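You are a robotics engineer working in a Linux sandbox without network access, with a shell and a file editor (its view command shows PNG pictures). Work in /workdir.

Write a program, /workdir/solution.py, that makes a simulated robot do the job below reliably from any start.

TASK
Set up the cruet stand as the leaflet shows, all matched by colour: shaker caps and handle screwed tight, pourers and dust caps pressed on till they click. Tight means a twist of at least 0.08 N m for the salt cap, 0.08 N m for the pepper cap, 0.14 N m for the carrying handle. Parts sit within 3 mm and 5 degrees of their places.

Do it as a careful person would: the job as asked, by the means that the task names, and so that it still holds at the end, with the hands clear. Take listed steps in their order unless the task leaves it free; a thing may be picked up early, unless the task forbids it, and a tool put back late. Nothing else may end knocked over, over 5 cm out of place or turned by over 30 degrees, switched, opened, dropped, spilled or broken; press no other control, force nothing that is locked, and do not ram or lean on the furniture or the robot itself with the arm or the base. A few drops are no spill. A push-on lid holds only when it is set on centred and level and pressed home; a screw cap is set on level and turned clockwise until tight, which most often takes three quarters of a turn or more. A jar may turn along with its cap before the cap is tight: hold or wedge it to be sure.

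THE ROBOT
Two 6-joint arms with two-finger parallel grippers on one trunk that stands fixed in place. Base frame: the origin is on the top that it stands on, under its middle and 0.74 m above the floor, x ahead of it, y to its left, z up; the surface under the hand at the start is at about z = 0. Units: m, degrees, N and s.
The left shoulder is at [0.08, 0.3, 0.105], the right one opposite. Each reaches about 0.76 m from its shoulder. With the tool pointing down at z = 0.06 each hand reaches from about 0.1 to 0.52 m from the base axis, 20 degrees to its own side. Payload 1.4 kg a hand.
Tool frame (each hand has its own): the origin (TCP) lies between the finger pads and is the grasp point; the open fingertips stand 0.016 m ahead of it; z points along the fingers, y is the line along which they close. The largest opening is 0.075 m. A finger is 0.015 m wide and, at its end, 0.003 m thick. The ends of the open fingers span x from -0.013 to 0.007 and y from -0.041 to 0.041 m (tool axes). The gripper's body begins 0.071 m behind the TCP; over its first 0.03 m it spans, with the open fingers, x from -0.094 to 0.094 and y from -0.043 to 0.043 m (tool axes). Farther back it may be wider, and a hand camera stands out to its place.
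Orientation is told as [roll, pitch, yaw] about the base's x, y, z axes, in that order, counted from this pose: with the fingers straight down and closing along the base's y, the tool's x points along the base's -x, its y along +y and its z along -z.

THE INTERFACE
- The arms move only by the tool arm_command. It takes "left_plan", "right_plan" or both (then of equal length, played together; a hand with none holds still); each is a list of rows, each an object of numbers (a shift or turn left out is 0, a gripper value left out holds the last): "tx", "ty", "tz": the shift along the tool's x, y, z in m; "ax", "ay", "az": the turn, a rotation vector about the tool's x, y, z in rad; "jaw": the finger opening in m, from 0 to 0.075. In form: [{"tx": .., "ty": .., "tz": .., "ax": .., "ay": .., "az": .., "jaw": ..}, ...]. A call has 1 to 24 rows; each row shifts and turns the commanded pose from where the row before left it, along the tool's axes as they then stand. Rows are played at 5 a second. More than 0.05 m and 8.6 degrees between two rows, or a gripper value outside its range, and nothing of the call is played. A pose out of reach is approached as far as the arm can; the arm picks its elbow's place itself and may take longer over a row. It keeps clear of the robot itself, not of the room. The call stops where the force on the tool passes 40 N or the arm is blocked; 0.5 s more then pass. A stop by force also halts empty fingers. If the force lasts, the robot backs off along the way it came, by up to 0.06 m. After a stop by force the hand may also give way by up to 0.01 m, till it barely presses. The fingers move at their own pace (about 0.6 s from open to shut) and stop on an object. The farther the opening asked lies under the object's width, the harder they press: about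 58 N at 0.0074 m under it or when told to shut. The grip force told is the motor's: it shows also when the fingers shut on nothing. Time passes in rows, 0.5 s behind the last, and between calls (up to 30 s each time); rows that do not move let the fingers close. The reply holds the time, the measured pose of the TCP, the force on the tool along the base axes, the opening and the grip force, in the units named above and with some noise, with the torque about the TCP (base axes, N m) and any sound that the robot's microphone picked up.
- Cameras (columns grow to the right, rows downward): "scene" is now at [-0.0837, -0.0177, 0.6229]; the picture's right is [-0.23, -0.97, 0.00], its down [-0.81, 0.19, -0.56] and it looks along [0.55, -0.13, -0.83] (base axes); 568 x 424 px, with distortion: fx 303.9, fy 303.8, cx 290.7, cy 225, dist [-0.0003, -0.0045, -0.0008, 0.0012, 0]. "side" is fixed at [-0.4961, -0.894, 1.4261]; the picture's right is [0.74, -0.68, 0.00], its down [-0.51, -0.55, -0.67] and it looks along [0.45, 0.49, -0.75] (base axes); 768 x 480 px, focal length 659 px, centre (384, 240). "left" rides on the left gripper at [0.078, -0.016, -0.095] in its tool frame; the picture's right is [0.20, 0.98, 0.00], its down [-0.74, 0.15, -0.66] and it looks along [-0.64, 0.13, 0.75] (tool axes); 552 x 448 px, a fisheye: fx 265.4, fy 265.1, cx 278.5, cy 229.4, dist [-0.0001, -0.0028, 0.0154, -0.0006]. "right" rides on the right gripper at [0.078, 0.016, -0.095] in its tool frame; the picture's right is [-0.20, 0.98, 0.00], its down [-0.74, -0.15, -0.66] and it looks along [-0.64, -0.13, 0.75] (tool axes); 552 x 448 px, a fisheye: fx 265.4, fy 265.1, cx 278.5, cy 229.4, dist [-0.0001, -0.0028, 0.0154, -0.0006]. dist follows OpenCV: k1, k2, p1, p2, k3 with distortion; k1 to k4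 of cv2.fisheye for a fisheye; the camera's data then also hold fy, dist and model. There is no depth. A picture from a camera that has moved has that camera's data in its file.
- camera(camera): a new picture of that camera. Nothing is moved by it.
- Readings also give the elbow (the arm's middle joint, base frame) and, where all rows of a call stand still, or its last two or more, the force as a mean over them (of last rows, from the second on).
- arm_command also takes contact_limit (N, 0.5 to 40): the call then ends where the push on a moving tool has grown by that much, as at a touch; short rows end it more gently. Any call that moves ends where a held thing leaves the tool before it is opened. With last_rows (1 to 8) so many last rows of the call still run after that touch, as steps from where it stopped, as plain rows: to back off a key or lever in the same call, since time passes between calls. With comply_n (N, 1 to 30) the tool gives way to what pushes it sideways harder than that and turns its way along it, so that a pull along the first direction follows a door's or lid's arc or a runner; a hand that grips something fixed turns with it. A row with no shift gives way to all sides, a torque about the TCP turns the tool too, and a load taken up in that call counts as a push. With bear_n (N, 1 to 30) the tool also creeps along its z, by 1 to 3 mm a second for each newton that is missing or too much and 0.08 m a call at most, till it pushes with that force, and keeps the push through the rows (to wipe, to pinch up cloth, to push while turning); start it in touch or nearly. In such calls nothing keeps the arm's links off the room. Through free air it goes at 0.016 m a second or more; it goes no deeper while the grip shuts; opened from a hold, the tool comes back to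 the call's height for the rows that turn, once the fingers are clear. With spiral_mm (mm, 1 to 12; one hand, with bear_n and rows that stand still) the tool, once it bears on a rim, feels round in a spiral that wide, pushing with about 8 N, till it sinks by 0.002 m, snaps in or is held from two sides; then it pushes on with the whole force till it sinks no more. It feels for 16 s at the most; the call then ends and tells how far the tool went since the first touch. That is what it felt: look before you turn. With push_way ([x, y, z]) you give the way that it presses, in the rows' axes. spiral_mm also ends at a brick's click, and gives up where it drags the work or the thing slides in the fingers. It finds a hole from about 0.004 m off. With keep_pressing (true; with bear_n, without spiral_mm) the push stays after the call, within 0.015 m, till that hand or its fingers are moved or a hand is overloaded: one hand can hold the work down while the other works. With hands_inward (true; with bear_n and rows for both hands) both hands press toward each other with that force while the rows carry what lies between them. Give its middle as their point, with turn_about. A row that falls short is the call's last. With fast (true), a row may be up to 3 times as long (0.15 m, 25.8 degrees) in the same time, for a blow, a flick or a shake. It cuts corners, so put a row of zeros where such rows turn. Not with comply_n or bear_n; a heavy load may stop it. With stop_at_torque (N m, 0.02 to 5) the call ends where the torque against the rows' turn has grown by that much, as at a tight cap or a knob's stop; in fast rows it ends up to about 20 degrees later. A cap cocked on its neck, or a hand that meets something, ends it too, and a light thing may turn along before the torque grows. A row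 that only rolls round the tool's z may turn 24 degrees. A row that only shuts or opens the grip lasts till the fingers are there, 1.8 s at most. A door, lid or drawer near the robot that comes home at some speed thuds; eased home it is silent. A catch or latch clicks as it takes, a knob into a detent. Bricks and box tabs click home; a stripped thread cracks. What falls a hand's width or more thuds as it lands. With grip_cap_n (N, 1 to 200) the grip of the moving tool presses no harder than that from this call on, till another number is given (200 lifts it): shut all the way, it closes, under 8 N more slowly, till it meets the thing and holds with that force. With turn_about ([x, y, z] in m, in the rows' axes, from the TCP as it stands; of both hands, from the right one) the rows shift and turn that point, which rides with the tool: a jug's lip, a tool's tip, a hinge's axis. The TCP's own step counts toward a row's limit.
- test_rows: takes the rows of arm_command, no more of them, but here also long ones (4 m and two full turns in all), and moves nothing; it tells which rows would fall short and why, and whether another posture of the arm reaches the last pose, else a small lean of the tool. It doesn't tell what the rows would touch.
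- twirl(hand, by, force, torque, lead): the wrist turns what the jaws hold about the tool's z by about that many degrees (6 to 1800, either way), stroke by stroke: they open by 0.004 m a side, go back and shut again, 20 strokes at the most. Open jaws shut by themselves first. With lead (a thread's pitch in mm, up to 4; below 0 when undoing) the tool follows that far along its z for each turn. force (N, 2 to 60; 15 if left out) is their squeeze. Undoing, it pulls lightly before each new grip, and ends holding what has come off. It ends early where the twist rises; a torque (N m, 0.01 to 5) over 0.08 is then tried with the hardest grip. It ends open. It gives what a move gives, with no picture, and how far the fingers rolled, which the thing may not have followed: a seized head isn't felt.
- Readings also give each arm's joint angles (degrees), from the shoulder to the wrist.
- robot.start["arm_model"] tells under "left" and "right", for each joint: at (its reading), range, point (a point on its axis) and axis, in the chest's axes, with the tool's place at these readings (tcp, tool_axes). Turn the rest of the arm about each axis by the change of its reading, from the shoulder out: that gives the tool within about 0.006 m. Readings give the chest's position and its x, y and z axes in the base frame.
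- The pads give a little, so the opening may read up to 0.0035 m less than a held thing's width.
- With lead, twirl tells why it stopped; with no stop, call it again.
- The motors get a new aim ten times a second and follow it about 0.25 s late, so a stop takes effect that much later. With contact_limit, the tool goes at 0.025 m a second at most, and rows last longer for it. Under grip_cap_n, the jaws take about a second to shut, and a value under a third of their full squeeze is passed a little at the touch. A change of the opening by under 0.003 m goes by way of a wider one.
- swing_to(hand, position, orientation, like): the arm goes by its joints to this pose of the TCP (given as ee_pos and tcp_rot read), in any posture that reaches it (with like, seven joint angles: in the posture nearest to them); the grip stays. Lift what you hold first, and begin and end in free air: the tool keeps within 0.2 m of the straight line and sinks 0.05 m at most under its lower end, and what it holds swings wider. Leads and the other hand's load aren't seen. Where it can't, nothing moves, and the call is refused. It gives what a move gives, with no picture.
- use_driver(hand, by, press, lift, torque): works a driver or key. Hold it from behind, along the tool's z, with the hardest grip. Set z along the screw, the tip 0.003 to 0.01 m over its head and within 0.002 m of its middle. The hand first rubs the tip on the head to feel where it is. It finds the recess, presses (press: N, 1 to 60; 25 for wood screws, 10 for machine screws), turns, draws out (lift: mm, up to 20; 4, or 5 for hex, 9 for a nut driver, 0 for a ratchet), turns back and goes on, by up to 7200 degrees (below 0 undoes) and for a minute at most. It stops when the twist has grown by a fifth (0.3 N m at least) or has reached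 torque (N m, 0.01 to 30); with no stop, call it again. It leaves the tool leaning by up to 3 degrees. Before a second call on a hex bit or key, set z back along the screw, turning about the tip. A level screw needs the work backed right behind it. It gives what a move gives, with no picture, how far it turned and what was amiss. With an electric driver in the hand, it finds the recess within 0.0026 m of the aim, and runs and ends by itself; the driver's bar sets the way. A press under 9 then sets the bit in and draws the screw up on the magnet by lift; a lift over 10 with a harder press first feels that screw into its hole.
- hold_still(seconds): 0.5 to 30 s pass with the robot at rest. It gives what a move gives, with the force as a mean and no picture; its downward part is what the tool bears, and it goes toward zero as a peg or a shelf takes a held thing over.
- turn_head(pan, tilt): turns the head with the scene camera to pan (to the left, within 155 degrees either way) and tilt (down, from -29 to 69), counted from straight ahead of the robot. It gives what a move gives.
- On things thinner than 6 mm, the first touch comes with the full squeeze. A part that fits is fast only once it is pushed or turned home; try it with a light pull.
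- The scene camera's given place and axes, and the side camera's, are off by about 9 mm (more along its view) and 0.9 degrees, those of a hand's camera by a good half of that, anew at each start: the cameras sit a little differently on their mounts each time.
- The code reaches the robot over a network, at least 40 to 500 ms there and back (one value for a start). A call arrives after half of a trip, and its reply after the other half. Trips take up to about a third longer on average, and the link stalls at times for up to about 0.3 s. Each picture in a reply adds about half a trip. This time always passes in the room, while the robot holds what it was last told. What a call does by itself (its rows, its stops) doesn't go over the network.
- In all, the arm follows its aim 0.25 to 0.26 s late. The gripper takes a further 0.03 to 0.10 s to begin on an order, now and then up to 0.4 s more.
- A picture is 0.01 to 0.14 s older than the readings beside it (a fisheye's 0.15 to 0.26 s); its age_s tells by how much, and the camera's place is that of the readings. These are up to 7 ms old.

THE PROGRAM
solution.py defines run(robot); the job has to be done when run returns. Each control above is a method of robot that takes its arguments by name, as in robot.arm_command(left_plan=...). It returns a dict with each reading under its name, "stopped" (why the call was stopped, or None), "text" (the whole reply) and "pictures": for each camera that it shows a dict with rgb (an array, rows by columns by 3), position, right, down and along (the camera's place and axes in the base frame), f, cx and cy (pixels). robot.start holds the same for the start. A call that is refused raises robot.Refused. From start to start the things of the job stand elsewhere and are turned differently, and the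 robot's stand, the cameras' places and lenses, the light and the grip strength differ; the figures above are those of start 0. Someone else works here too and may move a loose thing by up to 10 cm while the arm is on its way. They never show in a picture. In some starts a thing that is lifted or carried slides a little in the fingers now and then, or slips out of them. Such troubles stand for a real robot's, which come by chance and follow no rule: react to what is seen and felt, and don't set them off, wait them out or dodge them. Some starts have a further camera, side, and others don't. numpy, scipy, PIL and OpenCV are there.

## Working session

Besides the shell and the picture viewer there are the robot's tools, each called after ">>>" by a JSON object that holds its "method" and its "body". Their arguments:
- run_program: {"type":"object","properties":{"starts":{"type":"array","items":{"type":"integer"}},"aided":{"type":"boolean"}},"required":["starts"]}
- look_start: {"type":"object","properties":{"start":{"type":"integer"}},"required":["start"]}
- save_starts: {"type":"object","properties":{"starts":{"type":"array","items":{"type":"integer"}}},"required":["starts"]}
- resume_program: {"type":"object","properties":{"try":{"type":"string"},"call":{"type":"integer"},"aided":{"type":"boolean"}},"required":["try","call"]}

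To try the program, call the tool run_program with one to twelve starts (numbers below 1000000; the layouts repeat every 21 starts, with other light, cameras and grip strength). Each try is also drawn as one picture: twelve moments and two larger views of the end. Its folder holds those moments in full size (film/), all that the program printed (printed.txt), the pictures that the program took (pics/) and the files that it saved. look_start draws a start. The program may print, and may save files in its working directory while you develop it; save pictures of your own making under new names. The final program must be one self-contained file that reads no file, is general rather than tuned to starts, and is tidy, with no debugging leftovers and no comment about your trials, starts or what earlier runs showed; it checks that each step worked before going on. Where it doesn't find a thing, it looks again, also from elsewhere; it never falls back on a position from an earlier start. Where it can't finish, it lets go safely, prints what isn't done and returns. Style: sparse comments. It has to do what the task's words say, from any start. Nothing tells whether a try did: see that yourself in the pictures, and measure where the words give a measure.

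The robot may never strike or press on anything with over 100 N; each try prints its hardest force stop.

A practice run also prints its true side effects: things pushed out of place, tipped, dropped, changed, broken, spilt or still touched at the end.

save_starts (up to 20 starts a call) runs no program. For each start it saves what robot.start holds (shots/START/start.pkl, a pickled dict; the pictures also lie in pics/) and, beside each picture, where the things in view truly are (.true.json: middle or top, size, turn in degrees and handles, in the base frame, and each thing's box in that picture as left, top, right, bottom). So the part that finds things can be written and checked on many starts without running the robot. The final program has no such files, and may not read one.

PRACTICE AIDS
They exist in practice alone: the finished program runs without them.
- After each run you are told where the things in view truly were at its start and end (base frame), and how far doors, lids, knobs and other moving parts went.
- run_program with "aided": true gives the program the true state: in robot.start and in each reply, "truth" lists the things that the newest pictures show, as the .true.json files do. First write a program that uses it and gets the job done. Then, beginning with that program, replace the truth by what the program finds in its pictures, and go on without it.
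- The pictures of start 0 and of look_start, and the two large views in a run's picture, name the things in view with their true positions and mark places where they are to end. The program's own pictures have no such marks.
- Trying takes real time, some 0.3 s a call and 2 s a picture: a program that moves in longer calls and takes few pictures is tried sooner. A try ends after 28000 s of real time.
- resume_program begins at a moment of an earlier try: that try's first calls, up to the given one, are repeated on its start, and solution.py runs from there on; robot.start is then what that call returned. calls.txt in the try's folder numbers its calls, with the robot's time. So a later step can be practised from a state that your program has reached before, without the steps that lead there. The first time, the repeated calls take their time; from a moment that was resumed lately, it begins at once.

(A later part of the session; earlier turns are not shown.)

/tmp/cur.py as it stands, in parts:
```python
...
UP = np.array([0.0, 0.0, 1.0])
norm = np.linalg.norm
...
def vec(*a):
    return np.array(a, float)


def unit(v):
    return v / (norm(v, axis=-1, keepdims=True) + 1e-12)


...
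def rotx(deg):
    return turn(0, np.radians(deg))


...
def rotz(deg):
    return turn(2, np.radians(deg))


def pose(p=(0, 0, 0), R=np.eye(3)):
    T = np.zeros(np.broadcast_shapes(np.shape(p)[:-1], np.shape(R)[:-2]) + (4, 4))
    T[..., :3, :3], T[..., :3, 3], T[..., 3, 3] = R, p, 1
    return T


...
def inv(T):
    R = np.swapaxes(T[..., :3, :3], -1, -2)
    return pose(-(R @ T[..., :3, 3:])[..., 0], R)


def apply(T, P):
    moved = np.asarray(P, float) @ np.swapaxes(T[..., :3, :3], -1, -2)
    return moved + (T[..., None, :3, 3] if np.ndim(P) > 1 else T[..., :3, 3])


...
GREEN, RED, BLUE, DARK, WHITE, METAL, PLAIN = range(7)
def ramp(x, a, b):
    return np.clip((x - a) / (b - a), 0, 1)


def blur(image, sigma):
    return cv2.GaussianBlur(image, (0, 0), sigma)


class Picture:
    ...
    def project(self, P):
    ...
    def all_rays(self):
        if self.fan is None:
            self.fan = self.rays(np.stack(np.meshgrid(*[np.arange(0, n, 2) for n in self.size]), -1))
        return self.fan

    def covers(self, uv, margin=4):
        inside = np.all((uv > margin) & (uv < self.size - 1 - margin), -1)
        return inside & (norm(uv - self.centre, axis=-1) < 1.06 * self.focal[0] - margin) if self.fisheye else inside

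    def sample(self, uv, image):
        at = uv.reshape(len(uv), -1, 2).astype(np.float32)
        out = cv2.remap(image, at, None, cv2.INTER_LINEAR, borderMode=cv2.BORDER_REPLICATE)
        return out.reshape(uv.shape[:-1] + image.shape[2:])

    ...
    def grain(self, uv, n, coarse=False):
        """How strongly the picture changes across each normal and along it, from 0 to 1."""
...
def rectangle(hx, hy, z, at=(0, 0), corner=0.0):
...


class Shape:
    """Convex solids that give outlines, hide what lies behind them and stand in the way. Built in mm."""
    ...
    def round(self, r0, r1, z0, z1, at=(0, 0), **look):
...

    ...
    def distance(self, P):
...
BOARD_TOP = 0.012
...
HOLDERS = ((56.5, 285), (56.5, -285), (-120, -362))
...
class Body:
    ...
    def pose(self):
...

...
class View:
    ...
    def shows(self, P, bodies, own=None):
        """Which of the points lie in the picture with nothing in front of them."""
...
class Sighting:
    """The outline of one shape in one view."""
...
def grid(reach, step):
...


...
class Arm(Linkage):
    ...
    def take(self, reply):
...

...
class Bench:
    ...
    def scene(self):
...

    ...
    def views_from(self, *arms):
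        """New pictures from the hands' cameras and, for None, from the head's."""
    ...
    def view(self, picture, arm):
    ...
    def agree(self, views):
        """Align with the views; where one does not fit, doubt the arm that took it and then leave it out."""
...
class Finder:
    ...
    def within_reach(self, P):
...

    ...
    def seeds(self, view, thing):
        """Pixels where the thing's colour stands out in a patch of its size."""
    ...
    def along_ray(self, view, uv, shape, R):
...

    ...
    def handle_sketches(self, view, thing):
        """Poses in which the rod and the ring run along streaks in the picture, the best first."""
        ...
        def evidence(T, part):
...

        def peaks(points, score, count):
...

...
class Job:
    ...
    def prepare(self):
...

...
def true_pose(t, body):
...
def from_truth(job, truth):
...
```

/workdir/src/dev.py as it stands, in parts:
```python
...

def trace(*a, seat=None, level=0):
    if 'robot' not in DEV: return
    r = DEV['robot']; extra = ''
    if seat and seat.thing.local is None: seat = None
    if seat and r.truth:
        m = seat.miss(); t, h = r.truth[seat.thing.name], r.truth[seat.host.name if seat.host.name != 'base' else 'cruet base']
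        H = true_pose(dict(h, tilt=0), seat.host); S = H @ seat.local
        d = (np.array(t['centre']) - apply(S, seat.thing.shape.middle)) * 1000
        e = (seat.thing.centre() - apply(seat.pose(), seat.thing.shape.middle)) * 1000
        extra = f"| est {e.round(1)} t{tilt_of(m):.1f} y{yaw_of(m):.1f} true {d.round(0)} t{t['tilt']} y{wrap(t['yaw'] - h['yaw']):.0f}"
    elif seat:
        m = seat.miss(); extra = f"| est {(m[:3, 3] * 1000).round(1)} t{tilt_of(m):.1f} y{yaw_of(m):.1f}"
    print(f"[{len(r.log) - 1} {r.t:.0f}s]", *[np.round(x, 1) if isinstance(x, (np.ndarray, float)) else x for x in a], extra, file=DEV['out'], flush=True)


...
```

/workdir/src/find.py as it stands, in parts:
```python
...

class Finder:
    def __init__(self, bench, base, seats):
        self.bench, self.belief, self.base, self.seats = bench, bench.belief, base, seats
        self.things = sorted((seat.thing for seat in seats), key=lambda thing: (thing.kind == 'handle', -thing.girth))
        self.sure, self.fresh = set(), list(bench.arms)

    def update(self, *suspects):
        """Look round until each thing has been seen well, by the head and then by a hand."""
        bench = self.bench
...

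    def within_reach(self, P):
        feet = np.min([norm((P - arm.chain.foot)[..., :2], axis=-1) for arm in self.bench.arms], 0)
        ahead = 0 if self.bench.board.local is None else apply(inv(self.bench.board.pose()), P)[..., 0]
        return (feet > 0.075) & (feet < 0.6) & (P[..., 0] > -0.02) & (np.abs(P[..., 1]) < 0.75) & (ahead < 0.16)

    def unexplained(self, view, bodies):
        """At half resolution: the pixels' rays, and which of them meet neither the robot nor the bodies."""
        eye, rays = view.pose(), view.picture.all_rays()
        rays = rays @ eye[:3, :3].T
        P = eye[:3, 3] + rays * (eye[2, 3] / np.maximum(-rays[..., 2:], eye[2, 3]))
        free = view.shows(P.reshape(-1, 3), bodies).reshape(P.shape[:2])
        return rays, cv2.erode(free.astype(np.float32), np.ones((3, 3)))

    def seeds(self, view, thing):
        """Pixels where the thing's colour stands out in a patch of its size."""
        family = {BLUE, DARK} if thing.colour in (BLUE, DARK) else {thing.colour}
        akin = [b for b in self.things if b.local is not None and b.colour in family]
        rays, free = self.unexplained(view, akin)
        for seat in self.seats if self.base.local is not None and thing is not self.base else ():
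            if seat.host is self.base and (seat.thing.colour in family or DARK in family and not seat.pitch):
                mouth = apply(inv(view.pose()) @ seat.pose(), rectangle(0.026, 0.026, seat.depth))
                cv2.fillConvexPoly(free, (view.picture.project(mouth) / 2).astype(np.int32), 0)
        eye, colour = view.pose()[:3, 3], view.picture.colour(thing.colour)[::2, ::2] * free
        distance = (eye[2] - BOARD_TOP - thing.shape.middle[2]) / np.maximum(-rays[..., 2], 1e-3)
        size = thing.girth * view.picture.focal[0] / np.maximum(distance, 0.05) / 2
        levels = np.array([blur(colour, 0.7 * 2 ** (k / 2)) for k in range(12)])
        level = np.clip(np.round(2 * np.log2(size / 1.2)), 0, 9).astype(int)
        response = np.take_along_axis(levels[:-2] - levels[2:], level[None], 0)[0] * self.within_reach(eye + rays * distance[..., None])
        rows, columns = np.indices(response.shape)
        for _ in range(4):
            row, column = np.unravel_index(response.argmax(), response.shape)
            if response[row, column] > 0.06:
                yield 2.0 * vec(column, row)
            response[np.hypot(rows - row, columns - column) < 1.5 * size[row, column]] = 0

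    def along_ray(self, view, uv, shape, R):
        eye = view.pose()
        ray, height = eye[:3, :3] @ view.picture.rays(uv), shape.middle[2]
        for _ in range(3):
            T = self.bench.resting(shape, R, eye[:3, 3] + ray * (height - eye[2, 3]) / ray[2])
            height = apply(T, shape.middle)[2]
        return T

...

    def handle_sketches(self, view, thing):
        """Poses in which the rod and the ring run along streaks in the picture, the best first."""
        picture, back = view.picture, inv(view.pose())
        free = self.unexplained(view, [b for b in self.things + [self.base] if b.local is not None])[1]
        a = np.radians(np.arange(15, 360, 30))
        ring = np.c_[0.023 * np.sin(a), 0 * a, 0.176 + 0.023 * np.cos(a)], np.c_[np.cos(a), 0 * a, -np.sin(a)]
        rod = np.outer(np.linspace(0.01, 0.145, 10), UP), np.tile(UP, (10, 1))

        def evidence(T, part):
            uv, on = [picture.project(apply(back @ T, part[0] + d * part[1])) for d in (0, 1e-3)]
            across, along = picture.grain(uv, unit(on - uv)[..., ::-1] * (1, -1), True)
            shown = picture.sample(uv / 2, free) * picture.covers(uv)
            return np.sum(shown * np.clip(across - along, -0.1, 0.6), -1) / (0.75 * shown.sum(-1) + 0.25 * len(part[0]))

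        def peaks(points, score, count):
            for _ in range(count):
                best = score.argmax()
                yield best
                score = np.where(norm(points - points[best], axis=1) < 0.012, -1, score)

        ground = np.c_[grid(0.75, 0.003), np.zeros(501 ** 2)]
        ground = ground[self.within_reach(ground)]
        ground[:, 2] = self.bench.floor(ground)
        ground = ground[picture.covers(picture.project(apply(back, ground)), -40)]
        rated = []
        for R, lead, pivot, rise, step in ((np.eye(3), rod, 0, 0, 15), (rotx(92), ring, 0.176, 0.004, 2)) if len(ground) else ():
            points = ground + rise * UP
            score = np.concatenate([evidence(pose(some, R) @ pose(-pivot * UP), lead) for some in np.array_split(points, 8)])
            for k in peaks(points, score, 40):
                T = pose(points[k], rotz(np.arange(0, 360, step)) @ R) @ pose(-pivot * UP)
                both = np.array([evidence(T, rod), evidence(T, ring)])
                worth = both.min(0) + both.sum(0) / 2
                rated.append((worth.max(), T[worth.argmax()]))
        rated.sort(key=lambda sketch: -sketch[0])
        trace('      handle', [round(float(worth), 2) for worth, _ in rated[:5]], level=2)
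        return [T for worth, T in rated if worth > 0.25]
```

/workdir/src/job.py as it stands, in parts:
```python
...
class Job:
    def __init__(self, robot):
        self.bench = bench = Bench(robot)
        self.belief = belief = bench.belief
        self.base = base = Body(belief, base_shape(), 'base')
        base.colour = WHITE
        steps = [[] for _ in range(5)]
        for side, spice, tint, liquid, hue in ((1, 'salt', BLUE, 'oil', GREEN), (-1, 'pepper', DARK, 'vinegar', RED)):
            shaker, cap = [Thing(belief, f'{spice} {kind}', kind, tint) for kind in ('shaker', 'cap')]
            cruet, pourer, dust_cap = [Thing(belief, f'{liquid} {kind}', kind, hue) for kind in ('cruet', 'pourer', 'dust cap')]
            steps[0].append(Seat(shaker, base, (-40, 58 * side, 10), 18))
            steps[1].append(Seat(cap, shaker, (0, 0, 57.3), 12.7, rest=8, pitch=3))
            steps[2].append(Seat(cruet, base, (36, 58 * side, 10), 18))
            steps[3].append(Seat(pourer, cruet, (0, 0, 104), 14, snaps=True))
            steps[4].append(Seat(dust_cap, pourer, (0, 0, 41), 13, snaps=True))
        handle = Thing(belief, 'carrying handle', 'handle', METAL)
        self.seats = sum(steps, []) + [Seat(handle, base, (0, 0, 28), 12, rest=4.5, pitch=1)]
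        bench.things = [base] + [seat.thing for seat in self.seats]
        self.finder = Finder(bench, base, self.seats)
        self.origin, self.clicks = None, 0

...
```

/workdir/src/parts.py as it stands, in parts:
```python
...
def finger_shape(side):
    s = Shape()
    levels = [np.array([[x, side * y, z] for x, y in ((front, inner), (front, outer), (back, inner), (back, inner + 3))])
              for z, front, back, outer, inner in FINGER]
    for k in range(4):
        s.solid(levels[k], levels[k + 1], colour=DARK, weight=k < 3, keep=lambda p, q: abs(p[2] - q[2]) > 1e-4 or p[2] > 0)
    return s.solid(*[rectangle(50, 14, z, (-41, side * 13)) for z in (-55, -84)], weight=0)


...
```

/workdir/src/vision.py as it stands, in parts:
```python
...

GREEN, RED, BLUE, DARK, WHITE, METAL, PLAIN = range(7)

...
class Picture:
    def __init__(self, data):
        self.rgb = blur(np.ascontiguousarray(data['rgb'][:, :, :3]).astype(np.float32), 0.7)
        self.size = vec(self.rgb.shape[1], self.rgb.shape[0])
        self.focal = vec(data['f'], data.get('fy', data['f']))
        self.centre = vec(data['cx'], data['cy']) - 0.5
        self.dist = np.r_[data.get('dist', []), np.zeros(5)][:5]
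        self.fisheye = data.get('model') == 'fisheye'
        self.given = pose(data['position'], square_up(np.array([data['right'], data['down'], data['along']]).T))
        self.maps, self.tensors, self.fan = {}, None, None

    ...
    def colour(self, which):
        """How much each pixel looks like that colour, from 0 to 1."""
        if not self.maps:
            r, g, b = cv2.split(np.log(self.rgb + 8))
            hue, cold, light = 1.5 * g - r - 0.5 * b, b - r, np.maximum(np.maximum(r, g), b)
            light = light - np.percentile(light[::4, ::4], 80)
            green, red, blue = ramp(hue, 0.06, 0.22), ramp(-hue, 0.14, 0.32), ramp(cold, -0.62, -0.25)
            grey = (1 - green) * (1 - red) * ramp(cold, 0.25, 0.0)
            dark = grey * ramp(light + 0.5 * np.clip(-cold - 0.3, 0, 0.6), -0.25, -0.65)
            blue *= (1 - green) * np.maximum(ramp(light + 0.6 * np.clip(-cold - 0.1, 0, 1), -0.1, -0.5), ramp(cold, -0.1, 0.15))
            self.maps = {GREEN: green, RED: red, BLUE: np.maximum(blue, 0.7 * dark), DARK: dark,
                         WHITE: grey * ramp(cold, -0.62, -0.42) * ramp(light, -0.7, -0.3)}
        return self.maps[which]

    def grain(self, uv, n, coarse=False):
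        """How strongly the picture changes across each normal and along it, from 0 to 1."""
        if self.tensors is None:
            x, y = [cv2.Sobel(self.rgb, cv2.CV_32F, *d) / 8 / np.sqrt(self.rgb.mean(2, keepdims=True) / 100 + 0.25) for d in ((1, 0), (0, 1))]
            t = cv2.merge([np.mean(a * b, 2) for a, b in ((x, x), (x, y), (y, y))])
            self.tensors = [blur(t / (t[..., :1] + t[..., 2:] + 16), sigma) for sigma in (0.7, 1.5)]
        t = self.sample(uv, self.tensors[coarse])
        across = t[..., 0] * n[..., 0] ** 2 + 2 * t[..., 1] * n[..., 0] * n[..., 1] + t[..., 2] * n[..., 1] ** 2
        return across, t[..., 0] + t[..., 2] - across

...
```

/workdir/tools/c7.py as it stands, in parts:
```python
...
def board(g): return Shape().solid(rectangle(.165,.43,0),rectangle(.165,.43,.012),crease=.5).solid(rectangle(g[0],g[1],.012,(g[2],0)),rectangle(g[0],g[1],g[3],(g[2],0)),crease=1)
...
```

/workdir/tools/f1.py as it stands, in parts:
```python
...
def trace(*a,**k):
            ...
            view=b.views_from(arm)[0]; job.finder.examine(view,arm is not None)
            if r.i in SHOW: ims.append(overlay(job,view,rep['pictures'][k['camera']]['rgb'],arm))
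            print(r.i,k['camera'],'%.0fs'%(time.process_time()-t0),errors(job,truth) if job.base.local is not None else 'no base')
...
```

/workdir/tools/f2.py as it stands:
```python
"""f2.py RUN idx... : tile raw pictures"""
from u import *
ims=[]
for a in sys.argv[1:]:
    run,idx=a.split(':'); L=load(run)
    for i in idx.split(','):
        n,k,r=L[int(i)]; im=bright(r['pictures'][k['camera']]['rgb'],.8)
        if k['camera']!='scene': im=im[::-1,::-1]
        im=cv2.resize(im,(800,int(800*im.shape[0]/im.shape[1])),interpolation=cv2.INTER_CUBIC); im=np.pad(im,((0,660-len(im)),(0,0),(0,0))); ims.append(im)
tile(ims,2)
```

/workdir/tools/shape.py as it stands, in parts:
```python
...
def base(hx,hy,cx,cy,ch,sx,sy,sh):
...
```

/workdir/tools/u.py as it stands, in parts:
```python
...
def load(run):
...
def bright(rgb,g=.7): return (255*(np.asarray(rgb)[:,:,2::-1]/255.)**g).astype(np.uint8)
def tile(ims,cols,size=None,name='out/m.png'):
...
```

View /workdir/out/m.png

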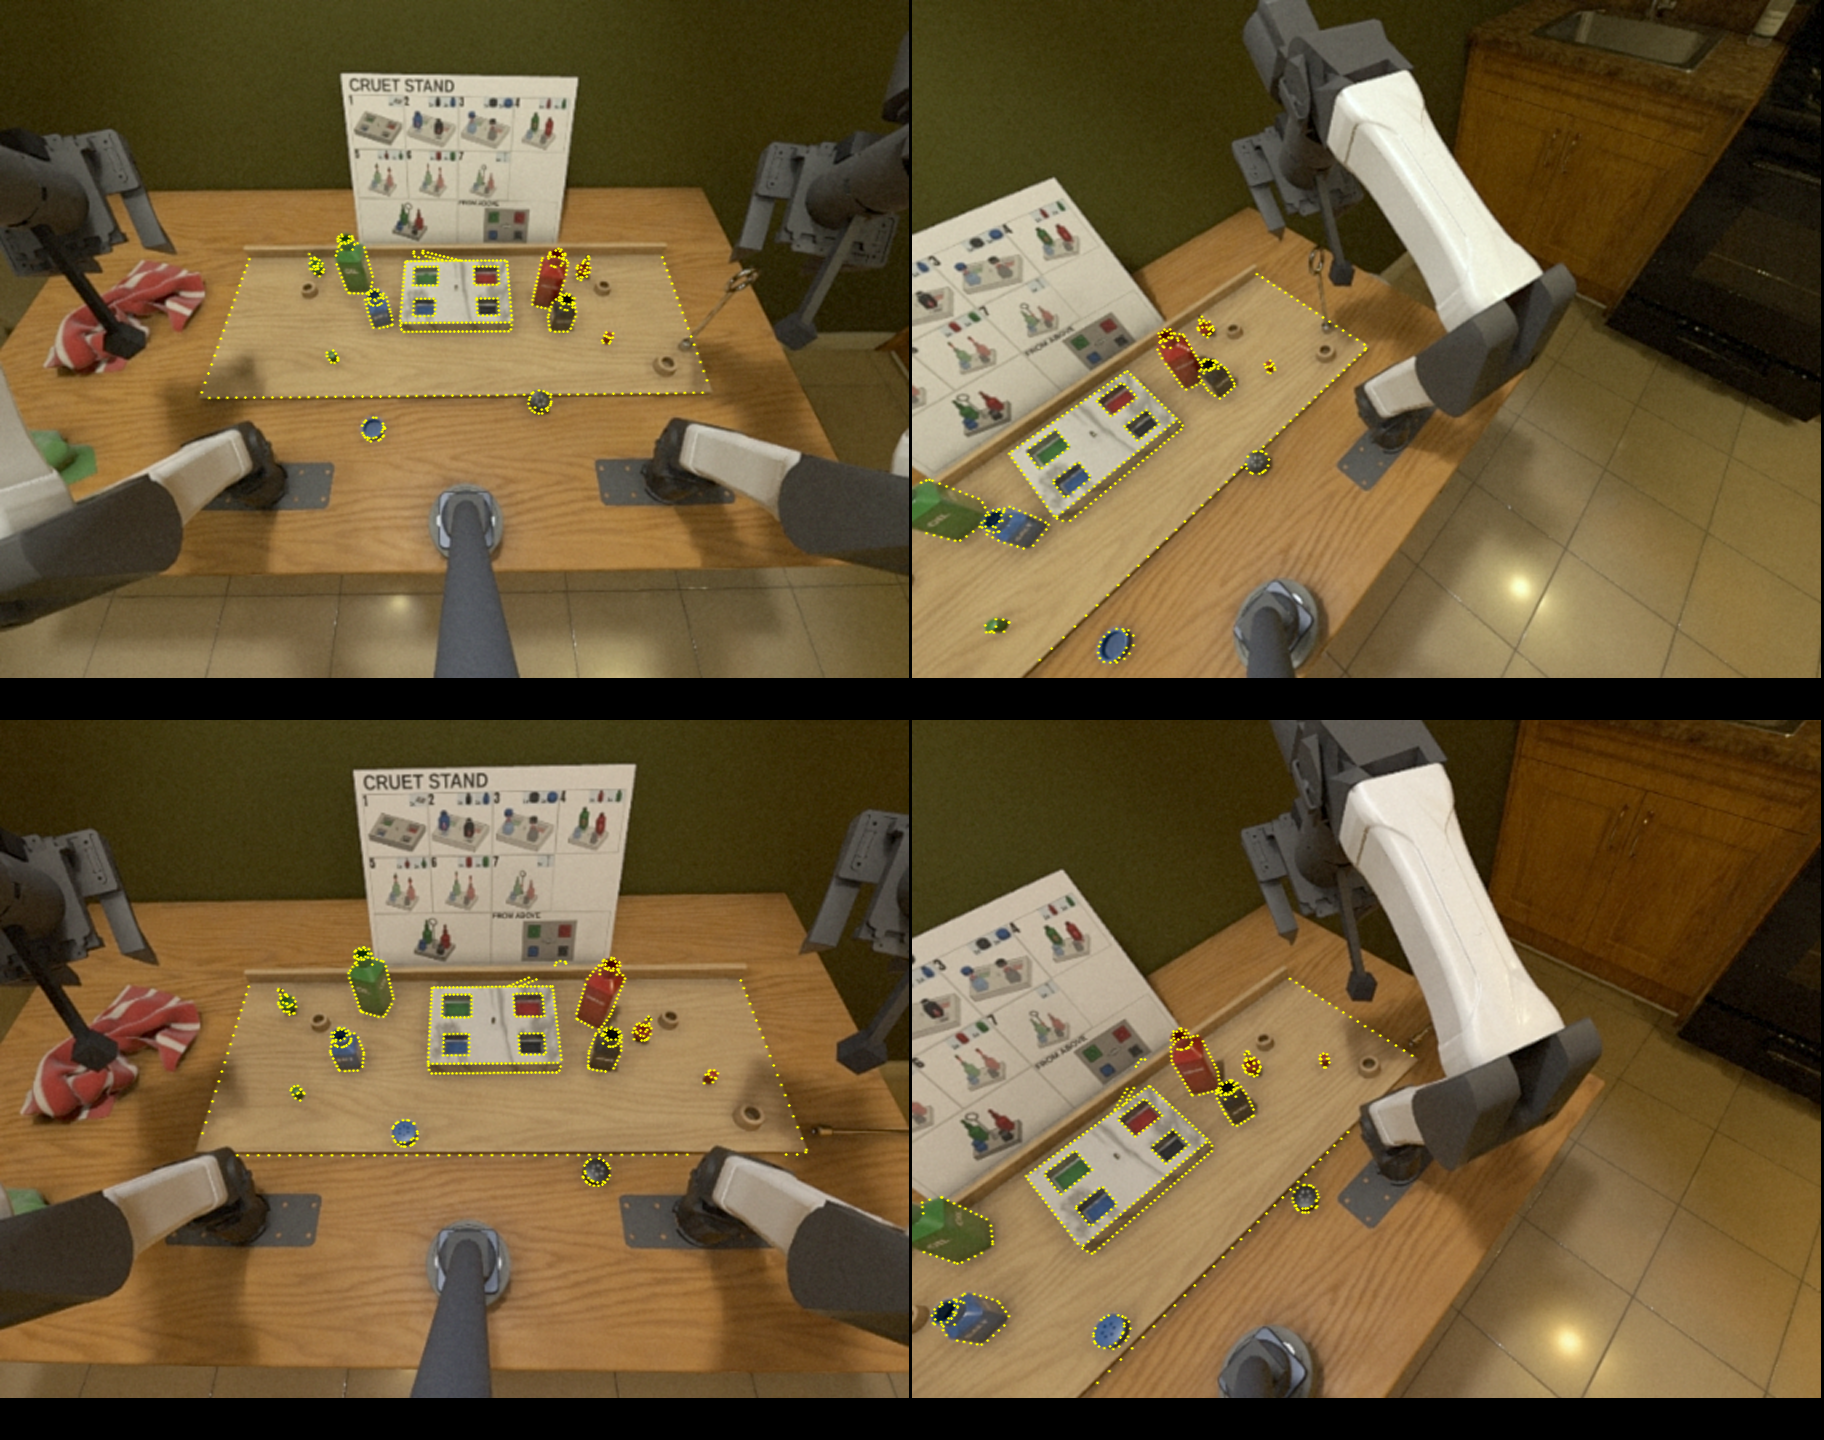

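```bash
cd /workdir/tools; sed -i 's/(800,int(800\*im.shape\[0\]\/im.shape\[1\]))/(620,int(620*im.shape[0]\/im.shape[1]))/; s/660-len/505-len/; s/tile(ims,2)/tile(ims,3)/' f2.py; python3 f2.py 017_start23:22,25 014_start6:11,23,26,29 && echo ok
```

```text
ok
```

View /workdir/out/m.png

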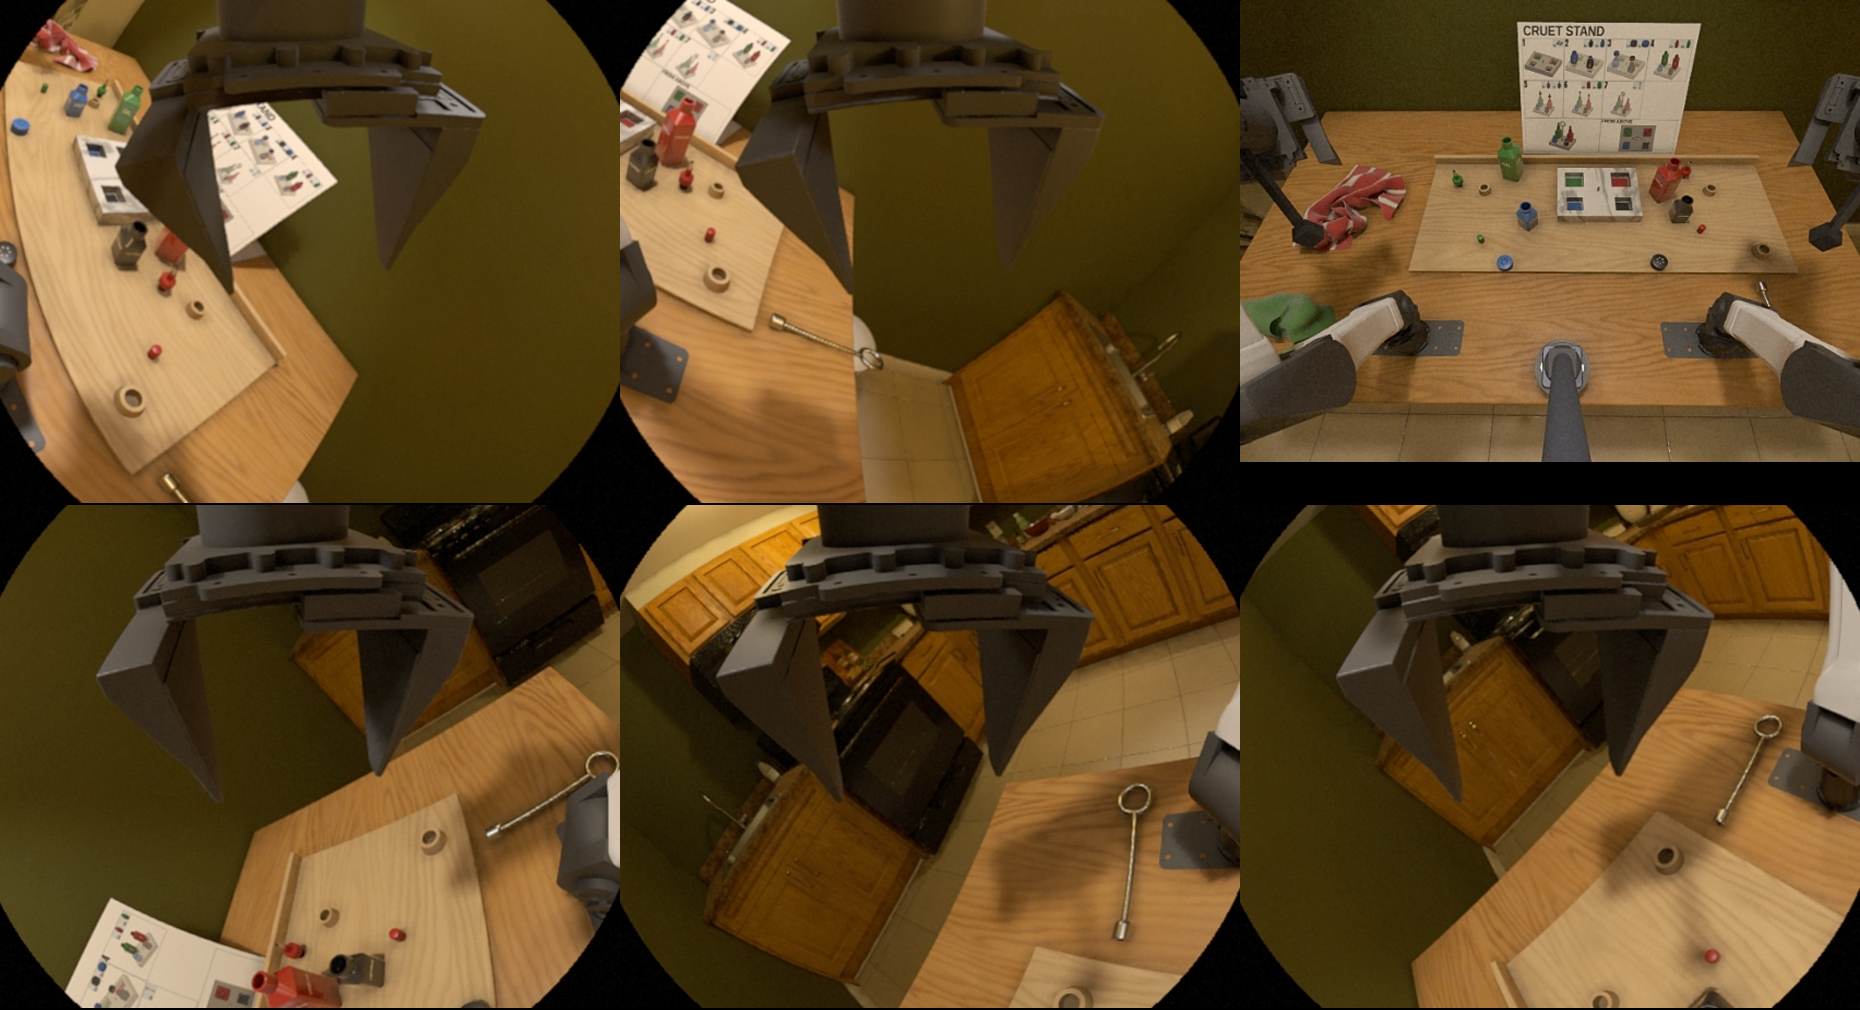

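```bash
cd /workdir/tools; ./e <<'E'
cut('find','    def within_reach(','    def seeds(','''    def within_reach(self, P):
        feet = np.min([norm((P - arm.chain.foot)[..., :2], axis=-1) for arm in self.bench.arms], 0)
        ahead = 0 if self.bench.board.local is None else apply(inv(self.bench.board.pose()), P)[..., 0]
        return (feet > 0.075) & (feet < 0.65) & (P[..., 0] > -0.05) & (np.abs(P[..., 1]) < 0.8) & (ahead < 0.155)

    def unexplained(self, view, bodies, height=0.0):
        """At half resolution: where the pixels' rays come down to a height, and which meet neither the robot nor the bodies."""
        eye = view.pose()
        rays, drop = view.picture.all_rays() @ eye[:3, :3].T, max(eye[2, 3] - height, 0.02)
        P = eye[:3, 3] + rays * (drop / np.maximum(-rays[..., 2:], drop))
        free = view.shows(P.reshape(-1, 3), bodies).reshape(P.shape[:2])
        return P, cv2.erode(free.astype(np.float32), np.ones((3, 3)))

''')
cut('find','        rays, free = self.unexplained(view, akin)','        levels =','''        P, free = self.unexplained(view, akin, BOARD_TOP + thing.shape.middle[2])
        for seat in self.seats if self.base.local is not None and thing is not self.base else ():
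            if seat.host is self.base and (seat.thing.colour in family or DARK in family and not seat.pitch):
                mouth = apply(inv(view.pose()) @ seat.pose(), rectangle(0.026, 0.026, seat.depth))
                cv2.fillConvexPoly(free, (view.picture.project(mouth) / 2).astype(np.int32), 0)
        colour = view.picture.colour(thing.colour)[::2, ::2] * free
        size = thing.girth * view.picture.focal[0] / np.maximum(norm(P - view.pose()[:3, 3], axis=-1), 0.05) / 2
''')
sub('find',"self.within_reach(eye + rays * distance[..., None])","self.within_reach(P)")
cut('find','        free = self.unexplained(view, [b for b in self.things + [self.base]','        a = np.radians(np.arange(15','''        P, free = self.unexplained(view, [b for b in self.things + [self.base] if b.local is not None], 0.015)
        P = apply(inv(self.bench.board.pose()), P)
        free *= (P[..., 0] < 0.145) & (norm(P[..., None, :2] - np.divide(HOLDERS, 1000), axis=-1).min(-1) > 0.022)
''')
cut('find','        def evidence(','        def peaks(','''        def evidence(T, part):
            P = apply(back @ T, part[0])
            uv = picture.project(P)
            n = unit(picture.project(apply(back @ T, part[0] + 1e-3 * part[1])) - uv)[..., ::-1] * (1, -1)
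            flank = n * (3.5 + 0.0045 * picture.focal[0] / norm(P, axis=-1, keepdims=True))
            across, along = picture.grain(uv, n, True)
            streak = across - along - (picture.grain(uv + flank, n)[0] + picture.grain(uv - flank, n)[0]) / 2
            shown = picture.sample(uv / 2, free) * picture.covers(uv)
            return np.sum(shown * np.clip(streak, -0.1, 0.5), -1) / (0.6 * shown.sum(-1) + 0.4 * len(part[0]))

''')
sub('find',"if worth > 0.25]","if worth > 0.2]")
sub('find',"""        trace('      handle', [round(float(worth), 2) for worth, _ in rated[:5]], level=2)""","""        trace('      handle', [round(float(worth), 2) for worth, _ in rated[:5]], level=2, rated=rated)""")
sub('dev',"def trace(*a, seat=None, level=0):","def trace(*a, seat=None, level=0, **k):")
E
cat > f4.py <<'E'
"""handle sketches against the truth"""
import f1
from f1 import *
def tr(*a,rated=None,**k):
    if rated is not None: G['rated']=rated
f1.trace=tr; G={}
for run in sys.argv[1:]:
    L=load(run); truth={}
    end=[i for i,x in enumerate(L) if x[0]=='turn_head'][2]
    for n,k,r in L[:end]:
        for t in r.get('truth',[]): truth[t['name']]=t
    class Rp:
        start=L[0][2]; i=0
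        def camera(s,camera): return L[s.i][2] if s.i else L[1+(camera=='right')][2]
    r=Rp(); job=Job(r); b=job.bench; job.clear_hands=lambda:None; job.prepare(); print('==',run)
    from_truth(job,truth); H=job.finder.things[-1]; H.local=None
    for r.i in range(3,end):
        n,k,rep=L[r.i]
        if n=='turn_head': b.head.local=None
        if 'left_ee_pos' in rep: [a.take(rep) for a in b.arms]
        if n=='camera' and L[r.i+1][0]!='camera' or n=='camera' and k['camera']!='scene':
            arm={'left':b.arms[0],'right':b.arms[1]}.get(k['camera']); view=b.views_from(arm)[0]; b.agree([view]); t0=time.time()
            job.finder.handle_sketches(view,H); B=job.base.pose()@inv(true_pose(truth['cruet base'],job.base))
            c=apply(B,truth[H.name]['centre']); T=B@true_pose(truth[H.name],H); sh=Sighting(view,H.shape,T,b.scene()).share
            d=np.array([norm(apply(T,H.shape.middle)-c) for w,T in G['rated']])*1000; w=np.array([x[0] for x in G['rated']])
            print(r.i,k['camera'][0],'share %.1f true %.2f (rank %d, %.0fmm) false %.2f %.1fs'%(sh,w[d<15].max(initial=0),np.argmax(d<15),d[np.argmax(d<15)],w[d>30].max(initial=0),time.time()-t0),end=' | ')
    print()
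E
python3 f4.py 017_start{23,25,26,28,31,34,37,38} 014_start{3,4,6} 2>&1 | sed 's/share //g; s/rank //g; s/true/T/g; s/false/F/g; s/ [0-9.]*s |/ |/g; s/T 0.00 ([^)]*)//g'
```

```text
== 017_start23
11 s 0.7  F 0.37 | 13 l 0.9  F 0.68 | 15 l 0.0  F 0.74 | 18 r 0.0  F 0.26 | 20 r 0.0  F 0.37 | 22 r 0.3  F 0.39 | 24 r 1.0  F 0.52 | 25 r 1.0  F 0.52 | 28 s 0.3  F 0.35 | 
== 017_start25
11 s 0.4  F 0.42 | 13 l 0.0  F 0.41 | 15 l 0.0  F 0.63 | 18 r 1.0 T 0.56 (0, 11mm) F 0.43 | 20 r 0.0  F 0.43 | 22 r 0.6 T 0.48 (2, 12mm) F 0.54 | 24 r 1.0 T 0.15 (25, 4mm) F 0.48 | 25 r 1.0 T 0.17 (24, 8mm) F 0.46 | 28 s 0.8 T 0.28 (2, 1mm) F 0.36 | 
== 017_start26
11 s 0.9 T 0.27 (6, 3mm) F 0.46 | 13 l 1.0 T 0.32 (32, 7mm) F 0.49 | 15 l 0.0  F 0.31 | 18 r 0.0  F 0.34 | 20 r 1.0 T 0.36 (11, 10mm) F 0.45 | 22 r 1.0 T 0.29 (20, 5mm) F 0.50 | 24 r 1.0 T 0.53 (3, 2mm) F 0.62 | 25 r 1.0 T 0.50 (4, 2mm) F 0.58 | 28 s 0.8 T 0.23 (23, 11mm) F 0.50 | 
== 017_start28
11 s 1.0 T 0.15 (38, 3mm) F 0.49 | 13 l 0.8  F 0.80 | 15 l 0.0  F 0.24 | 18 r 0.0  F 0.39 | 20 r 1.0 T 0.40 (16, 3mm) F 0.63 | 22 r 1.0 T 0.55 (0, 4mm) F 0.51 | 24 r 1.0 T 0.12 (56, 11mm) F 0.55 | 25 r 1.0 T 0.24 (20, 2mm) F 0.57 | 28 s 0.7 T 0.35 (2, 12mm) F 0.51 | 
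== 017_start31
11 s 1.0 T 0.38 (3, 3mm) F 0.63 | 13 l 0.0  F 0.88 | 15 l 0.0  F 0.36 | 18 r 0.7 T 0.38 (1, 1mm) F 0.46 | 20 r 0.8 T 0.44 (0, 7mm) F 0.41 | 22 r 1.0 T 0.33 (11, 3mm) F 0.50 | 24 r 1.0 T 0.31 (11, 9mm) F 0.46 | 25 r 1.0 T 0.22 (22, 6mm) F 0.45 | 28 s 0.9 T 0.25 (9, 11mm) F 0.37 | 
== 017_start34
11 s 1.0 T 0.14 (42, 2mm) F 0.37 | 13 l 0.0  F 0.53 | 15 l 0.0  F 0.60 | 18 r 0.0  F 0.81 | 20 r 0.9 T 0.62 (0, 2mm) F 0.47 | 22 r 0.8 T 0.46 (1, 12mm) F 0.41 | 24 r 0.4 T 0.16 (47, 11mm) F 0.78 | 25 r 0.4 T 0.17 (44, 11mm) F 0.79 | 28 s 1.0 T 0.11 (43, 6mm) F 0.34 | 
== 017_start37
11 s 1.0 T 0.23 (11, 14mm) F 0.40 | 13 l 0.0  F 0.31 | 15 l 0.0  F 0.41 | 18 r 0.9 T 0.47 (10, 1mm) F 0.67 | 20 r 0.9 T 0.42 (1, 5mm) F 0.42 | 22 r 1.0 T 0.30 (20, 5mm) F 0.59 | 24 r 0.0  F 0.48 | 25 r 0.0  F 0.46 | 28 s 1.0 T 0.32 (7, 12mm) F 0.39 | 
== 017_start38
11 s 1.0 T 0.17 (42, 5mm) F 0.54 | 13 l 0.0  F 0.20 | 15 l 0.0  F 0.30 | 18 r 0.0  F 0.34 | 20 r 0.2  F 0.42 | 22 r 0.0  F 0.60 | 24 r 0.0  F 0.51 | 25 r 0.0  F 0.51 | 28 s 1.0 T 0.28 (13, 2mm) F 0.50 | 
Traceback (most recent call last):
  File "/workdir/tools/f4.py", line 9, in <module>
    end=[i for i,x in enumerate(L) if x[0]=='turn_head'][2]
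        ~~~~~~~~~~~~~~~~~~~~~~~~~~~~~~~~~~~~~~~~~~~~~~~~^^^
IndexError: list index out of range
```

```bash
cd /workdir/tools; cat > f5.py <<'E'
from f1 import *
ims=[]
for a in sys.argv[1:]:
    run,i=a.split(':'); L=load(run); n,k,r=L[int(i)]; d=r['pictures'][k['camera']]; p=Picture(d); truth={}
    for x in L[:30]:
        for t in x[2].get('truth',[]): truth[t['name']]=t
    c=p.project(apply(inv(p.given),truth['carrying handle']['centre'])).astype(int); h=50 if k['camera']=='scene' else 100
    p.grain(np.zeros((1,1,2)),np.zeros((1,1,2))); t=p.tensors[0]; g=np.repeat((255*(t[...,0]+t[...,2]))[...,None],3,2).astype(np.uint8)
    col=[np.pad(im,((200,200),(200,200),(0,0)))[c[1]+200-h:c[1]+200+h,c[0]+200-h:c[0]+200+h] for im in (bright(d['rgb']),g)]
    ims.append(np.vstack([cv2.resize(x,(300,300),interpolation=cv2.INTER_CUBIC) for x in col]))
tile(ims,6)
E
python3 f5.py 017_start34:11 017_start38:11 017_start28:11 017_start37:11 017_start28:25 017_start25:25 && echo ok
```

```text
ok
```

View /workdir/out/m.png

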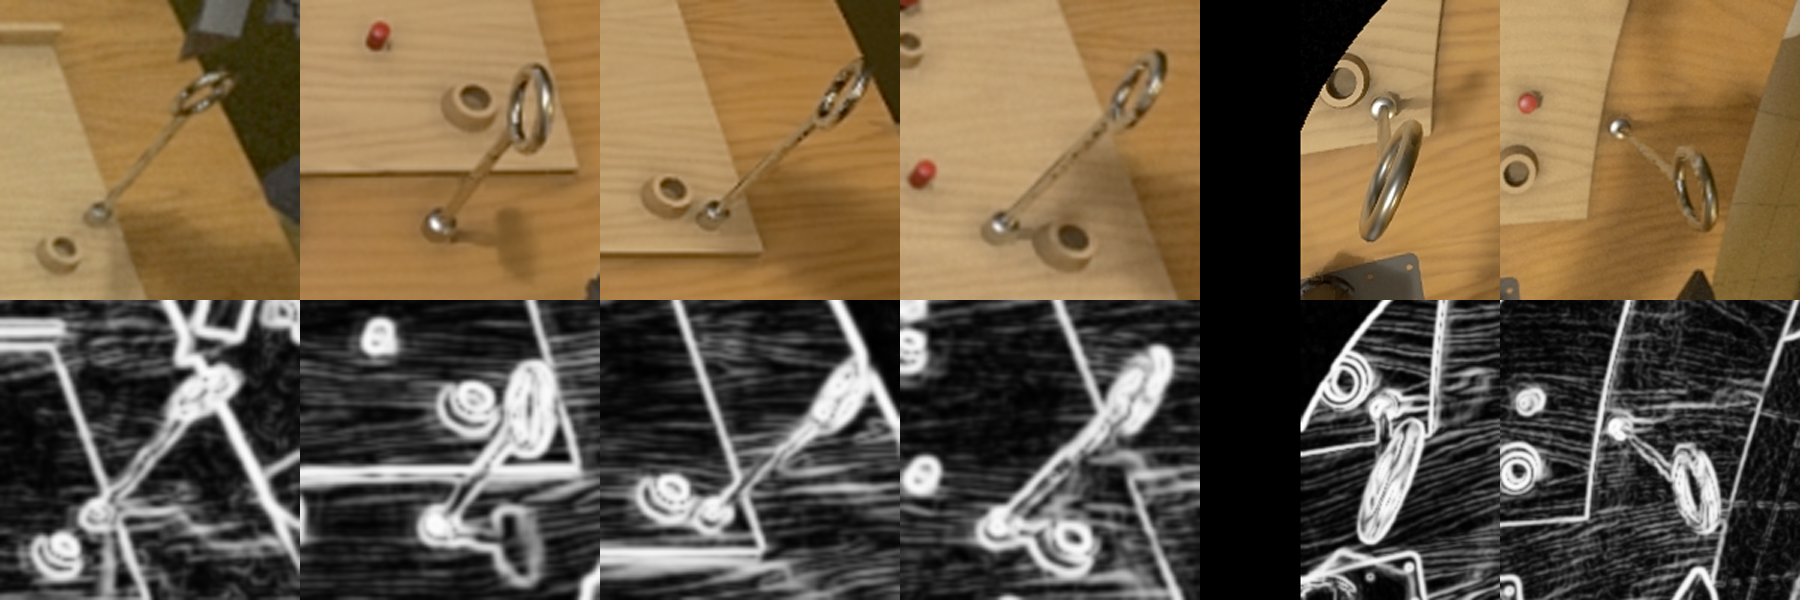

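```bash
cd /workdir/tools; ./e <<'E'
sub('vision',"GREEN, RED, BLUE, DARK, WHITE, METAL, PLAIN = range(7)","GREEN, RED, BLUE, DARK, WOOD, WHITE, METAL, PLAIN = range(8)")
sub('vision',"""ramp(light, -0.7, -0.3)}""","""ramp(light, -0.7, -0.3),
                         WOOD: grey * ramp(cold, -0.45, -0.6) * ramp(light, -1.0, -0.6)}""")
sub('vision','''    def grain(self, uv, n, coarse=False):
        """How strongly the picture changes across each normal and along it, from 0 to 1."""
        if self.tensors is None:
            x, y = [cv2.Sobel(self.rgb, cv2.CV_32F, *d) / 8 / np.sqrt(self.rgb.mean(2, keepdims=True) / 100 + 0.25) for d in ((1, 0), (0, 1))]
            t = cv2.merge([np.mean(a * b, 2) for a, b in ((x, x), (x, y), (y, y))])
            self.tensors = [blur(t / (t[..., :1] + t[..., 2:] + 16), sigma) for sigma in (0.7, 1.5)]
        t = self.sample(uv, self.tensors[coarse])
''','''    def texture(self, sigma):
        if sigma not in self.tensors:
            x, y = [cv2.Sobel(self.rgb, cv2.CV_32F, *d) / 8 / np.sqrt(self.rgb.mean(2, keepdims=True) / 100 + 0.25) for d in ((1, 0), (0, 1))]
            t = cv2.merge([np.mean(a * b, 2) for a, b in ((x, x), (x, y), (y, y))])
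            self.tensors[sigma] = blur(t / (t[..., :1] + t[..., 2:] + 16), sigma)
        return self.tensors[sigma]

    def grain(self, uv, n, sigma=0.7):
        """How strongly the picture changes across each normal and along it, from 0 to 1."""
        t = self.sample(uv, self.texture(sigma))
''')
sub('vision',"self.maps, self.tensors, self.fan = {}, None, None","self.maps, self.tensors, self.fan = {}, {}, None")
cut('find','    def handle_sketches(','        rated.sort(key=lambda sketch: -sketch[0])\n        trace','''    def handle_sketches(self, view, thing):
        """Poses with the foot on a glinting spot amid wood, the rod along a streak and the ring on more glints, the best first."""
        picture, back, bench = view.picture, inv(view.pose()), self.bench
        P, free = self.unexplained(view, [b for b in bench.things if b.local is not None], 0.018)
        L = apply(inv(bench.board.pose()), P)
        free *= (L[..., 0] < 0.145) & (norm(L[..., None, :2] - np.divide(HOLDERS, 1000), axis=-1).min(-1) > 0.017)
        xx, xy, yy = cv2.split(picture.texture(3)[::2, ::2])
        wood = blur(picture.colour(WOOD)[::2, ::2] * free, 6) / (blur(free, 6) + 0.1)
        glint = (xx + yy - np.hypot(xx - yy, 2 * xy)) * ramp(wood, 0.3, 0.6) * free * self.within_reach(P)
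        a = np.radians(np.arange(15, 360, 30))
        ring = np.c_[0.023 * np.sin(a), 0 * a, 0.176 + 0.023 * np.cos(a)], np.c_[np.cos(a), 0 * a, -np.sin(a)]
        rod = np.outer(np.linspace(0.03, 0.145, 10), UP), np.tile(UP, (10, 1))

        def evidence(T, part, weight):
            uv, on = [picture.project(apply(back @ T, part[0] + d * part[1])) for d in (0, 1e-3)]
            across, along = picture.grain(uv, unit(on - uv)[..., ::-1] * (1, -1), 1.5)
            shown = picture.sample(uv / 2, free) * picture.covers(uv)
            return np.mean(shown * ramp(across + weight * along, 0.3 + 0.25 * weight, 0.65 + 0.25 * weight) + 0.35 * (1 - shown), -1)

        rated = []
        for uv, strength in peaks(glint, np.full(glint.shape, 7), 12, 0.25):
            for R, step in ((np.eye(3), 15), (rotx(92), 2)):
                foot = self.along_ray(view, uv, Shape().round(9.7, 9.7, 0, 18.5), R)
                T = pose(apply(foot, 0.009 * UP) + np.c_[grid(0.004, 0.002), np.zeros(25)][:, None], rotz(np.arange(0, 360, step)) @ R)
                T = T.reshape(-1, 4, 4) @ pose(-0.009 * UP)
                worth = (0.3 + 0.7 * evidence(T, rod, -1)) * evidence(T, ring, 0.7) * ramp(strength, 0, 0.6)
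                rated.append((worth.max(), T[worth.argmax()]))
''')
cut('find','        rows, columns = np.indices(response.shape)','    def along_ray(','''        return [uv for uv, _ in peaks(response, 1.5 * size, 4, 0.06)]

''')
sub('find','class Finder:','''def peaks(response, radii, count, least):
    """The highest spots of a half-resolution image, as pixels of the full one."""
    rows, columns = np.indices(response.shape)
    for _ in range(count):
        row, column = np.unravel_index(response.argmax(), response.shape)
        if response[row, column] > least:
            yield 2.0 * vec(column, row), response[row, column]
        response = response * (np.hypot(rows - row, columns - column) > radii[row, column])


class Finder:''')
E
sed -i "s/end=\[i for i,x in enumerate(L) if x\[0\]=='turn_head'\]\[2\]/end=([i for i,x in enumerate(L) if x[0]=='turn_head']+[22,22])[2]/" f1.py f4.py
cat > f4.sh <<'E'
python3 f4.py 017_start{23,25,26,28,31,34,37,38} 014_start{3,4,6} 2>&1 | sed 's/share //g; s/rank //g; s/true/T/g; s/false/F/g; s/ [0-9.]*s |/ |/g; s/T 0.00 ([^)]*)//g; s/0\././g' | paste - -
E
sed -i "s/T=B@true_pose(truth\[H.name\],H)/T=B@true_pose(truth[H.name],H); G['rated']=G['rated'] or [(0,np.eye(4))]/" f4.py; bash f4.sh
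```

```text
== 017_start23	11 s .7 T .33 (1, 10mm) F .39 | 13 l .9 T .61 (0, 7mm) F .33 | 15 l .0  F .43 | 18 r .0  F .22 | 20 r .0  F .28 | 22 r .3  F .24 | 24 r 1.0 T .58 (0, 3mm) F .36 | 25 r 1.0 T .57 (0, 4mm) F .33 | 28 s .3  F .26 | 
== 017_start25	11 s .4 T .21 (6, 8mm) F .40 | 13 l .0  F .23 | 15 l .0  F .36 | 18 r 1.0 T .79 (0, 2mm) F .30 | 20 r .0  F .21 | 22 r .6 T .44 (0, 3mm) F .35 | 24 r 1.0 T .49 (0, 5mm) F .27 | 25 r 1.0 T .51 (0, 6mm) F .24 | 28 s .8 T .48 (0, 2mm) F .32 | 
== 017_start26	11 s .9  F .36 | 13 l 1.0 T .75 (0, 9mm) F .39 | 15 l .0  F .45 | 18 r .0  F .31 | 20 r 1.0 T .74 (0, 6mm) F .37 | 22 r 1.0 T .72 (0, 2mm) F .35 | 24 r 1.0 T .82 (0, 4mm) F .48 | 25 r 1.0 T .81 (0, 4mm) F .47 | 28 s .8 T .56 (1, 6mm) F .60 | 
== 017_start28	11 s 1.0 T .73 (0, 3mm) F .50 | 13 l .8 T .43 (0, 11mm) F .38 | 15 l .0  F .40 | 18 r .0  F .25 | 20 r 1.0 T .77 (0, 5mm) F .44 | 22 r 1.0 T .74 (0, 3mm) F .39 | 24 r 1.0 T .53 (0, 7mm) F .30 | 25 r 1.0 T .51 (0, 7mm) F .30 | 28 s .7 T .33 (1, 9mm) F .36 | 
== 017_start31	11 s 1.0 T .62 (0, 2mm) F .43 | 13 l .0  F .25 | 15 l .0  F .29 | 18 r .7 T .51 (0, 5mm) F .34 | 20 r .8 T .59 (0, 7mm) F .50 | 22 r 1.0 T .54 (0, 8mm) F .48 | 24 r 1.0 T .68 (0, 11mm) F .31 | 25 r 1.0 T .70 (0, 14mm) F .31 | 28 s .9 T .52 (0, 5mm) F .41 | 
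== 017_start34	11 s 1.0 T .58 (0, 12mm) F .41 | 13 l .0  F .35 | 15 l .0  F .37 | 18 r .0  F .68 | 20 r .9 T .77 (0, 2mm) F .35 | 22 r .8 T .50 (0, 4mm) F .44 | 24 r .4 T .29 (4, 11mm) F .57 | 25 r .4 T .29 (5, 7mm) F .63 | 28 s 1.0 T .66 (0, 6mm) F .51 | 
== 017_start37	11 s 1.0 T .71 (0, 6mm) F .37 | 13 l .0  F .54 | 15 l .0  F .41 | 18 r .9 T .82 (0, 5mm) F .45 | 20 r .9 T .66 (0, 6mm) F .37 | 22 r 1.0 T .64 (0, 7mm) F .58 | 24 r .0  F .21 | 25 r .0  F .20 | 28 s 1.0 T .76 (0, 4mm) F .40 | 
== 017_start38	11 s 1.0 T .66 (0, 6mm) F .40 | 13 l .0  F .35 | 15 l .0  F .39 | 18 r .0  F .55 | 20 r .2  F .22 | 22 r .0  F .27 | 24 r .0  F .22 | 25 r .0  F .22 | 28 s 1.0 T .47 (0, 2mm) F .47 | 
== 014_start3	11 s .6  F .49 | 13 l 1.0  F .51 | 15 l .8  F .49 | 18 r .0  F .25 | 21 r .0  F .27 | 
== 014_start4	11 s .5 T .17 (14, 11mm) F .39 | 13 l .0  F .31 | 15 l .0  F .47 | 18 r 1.0 T .90 (0, 6mm) F .34 | 20 r 1.0 T .84 (0, 2mm) F .73 | 23 r .7 T .47 (0, 6mm) F .32 | 24 s .2  F .27 | 26 r 1.0 T .52 (0, 4mm) F .31 | 27 s .0  F .28 | 29 r 1.0 T .82 (0, 4mm) F .53 | 30 s .0  F .28 | 
== 014_start6	11 s .2  F .48 | 13 l .0  F .33 | 15 l .0  F .37 | 18 r .0  F .30 | 20 r .6 T .30 (0, 11mm) F .22 | 23 r .9 T .51 (0, 11mm) F .23 | 24 s .3  F .32 | 26 r 1.0 T .95 (0, 10mm) F .24 | 27 s .0  F .59 | 29 r 1.0 T .62 (0, 3mm) F .29 | 30 s .1  F .33 | 
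```

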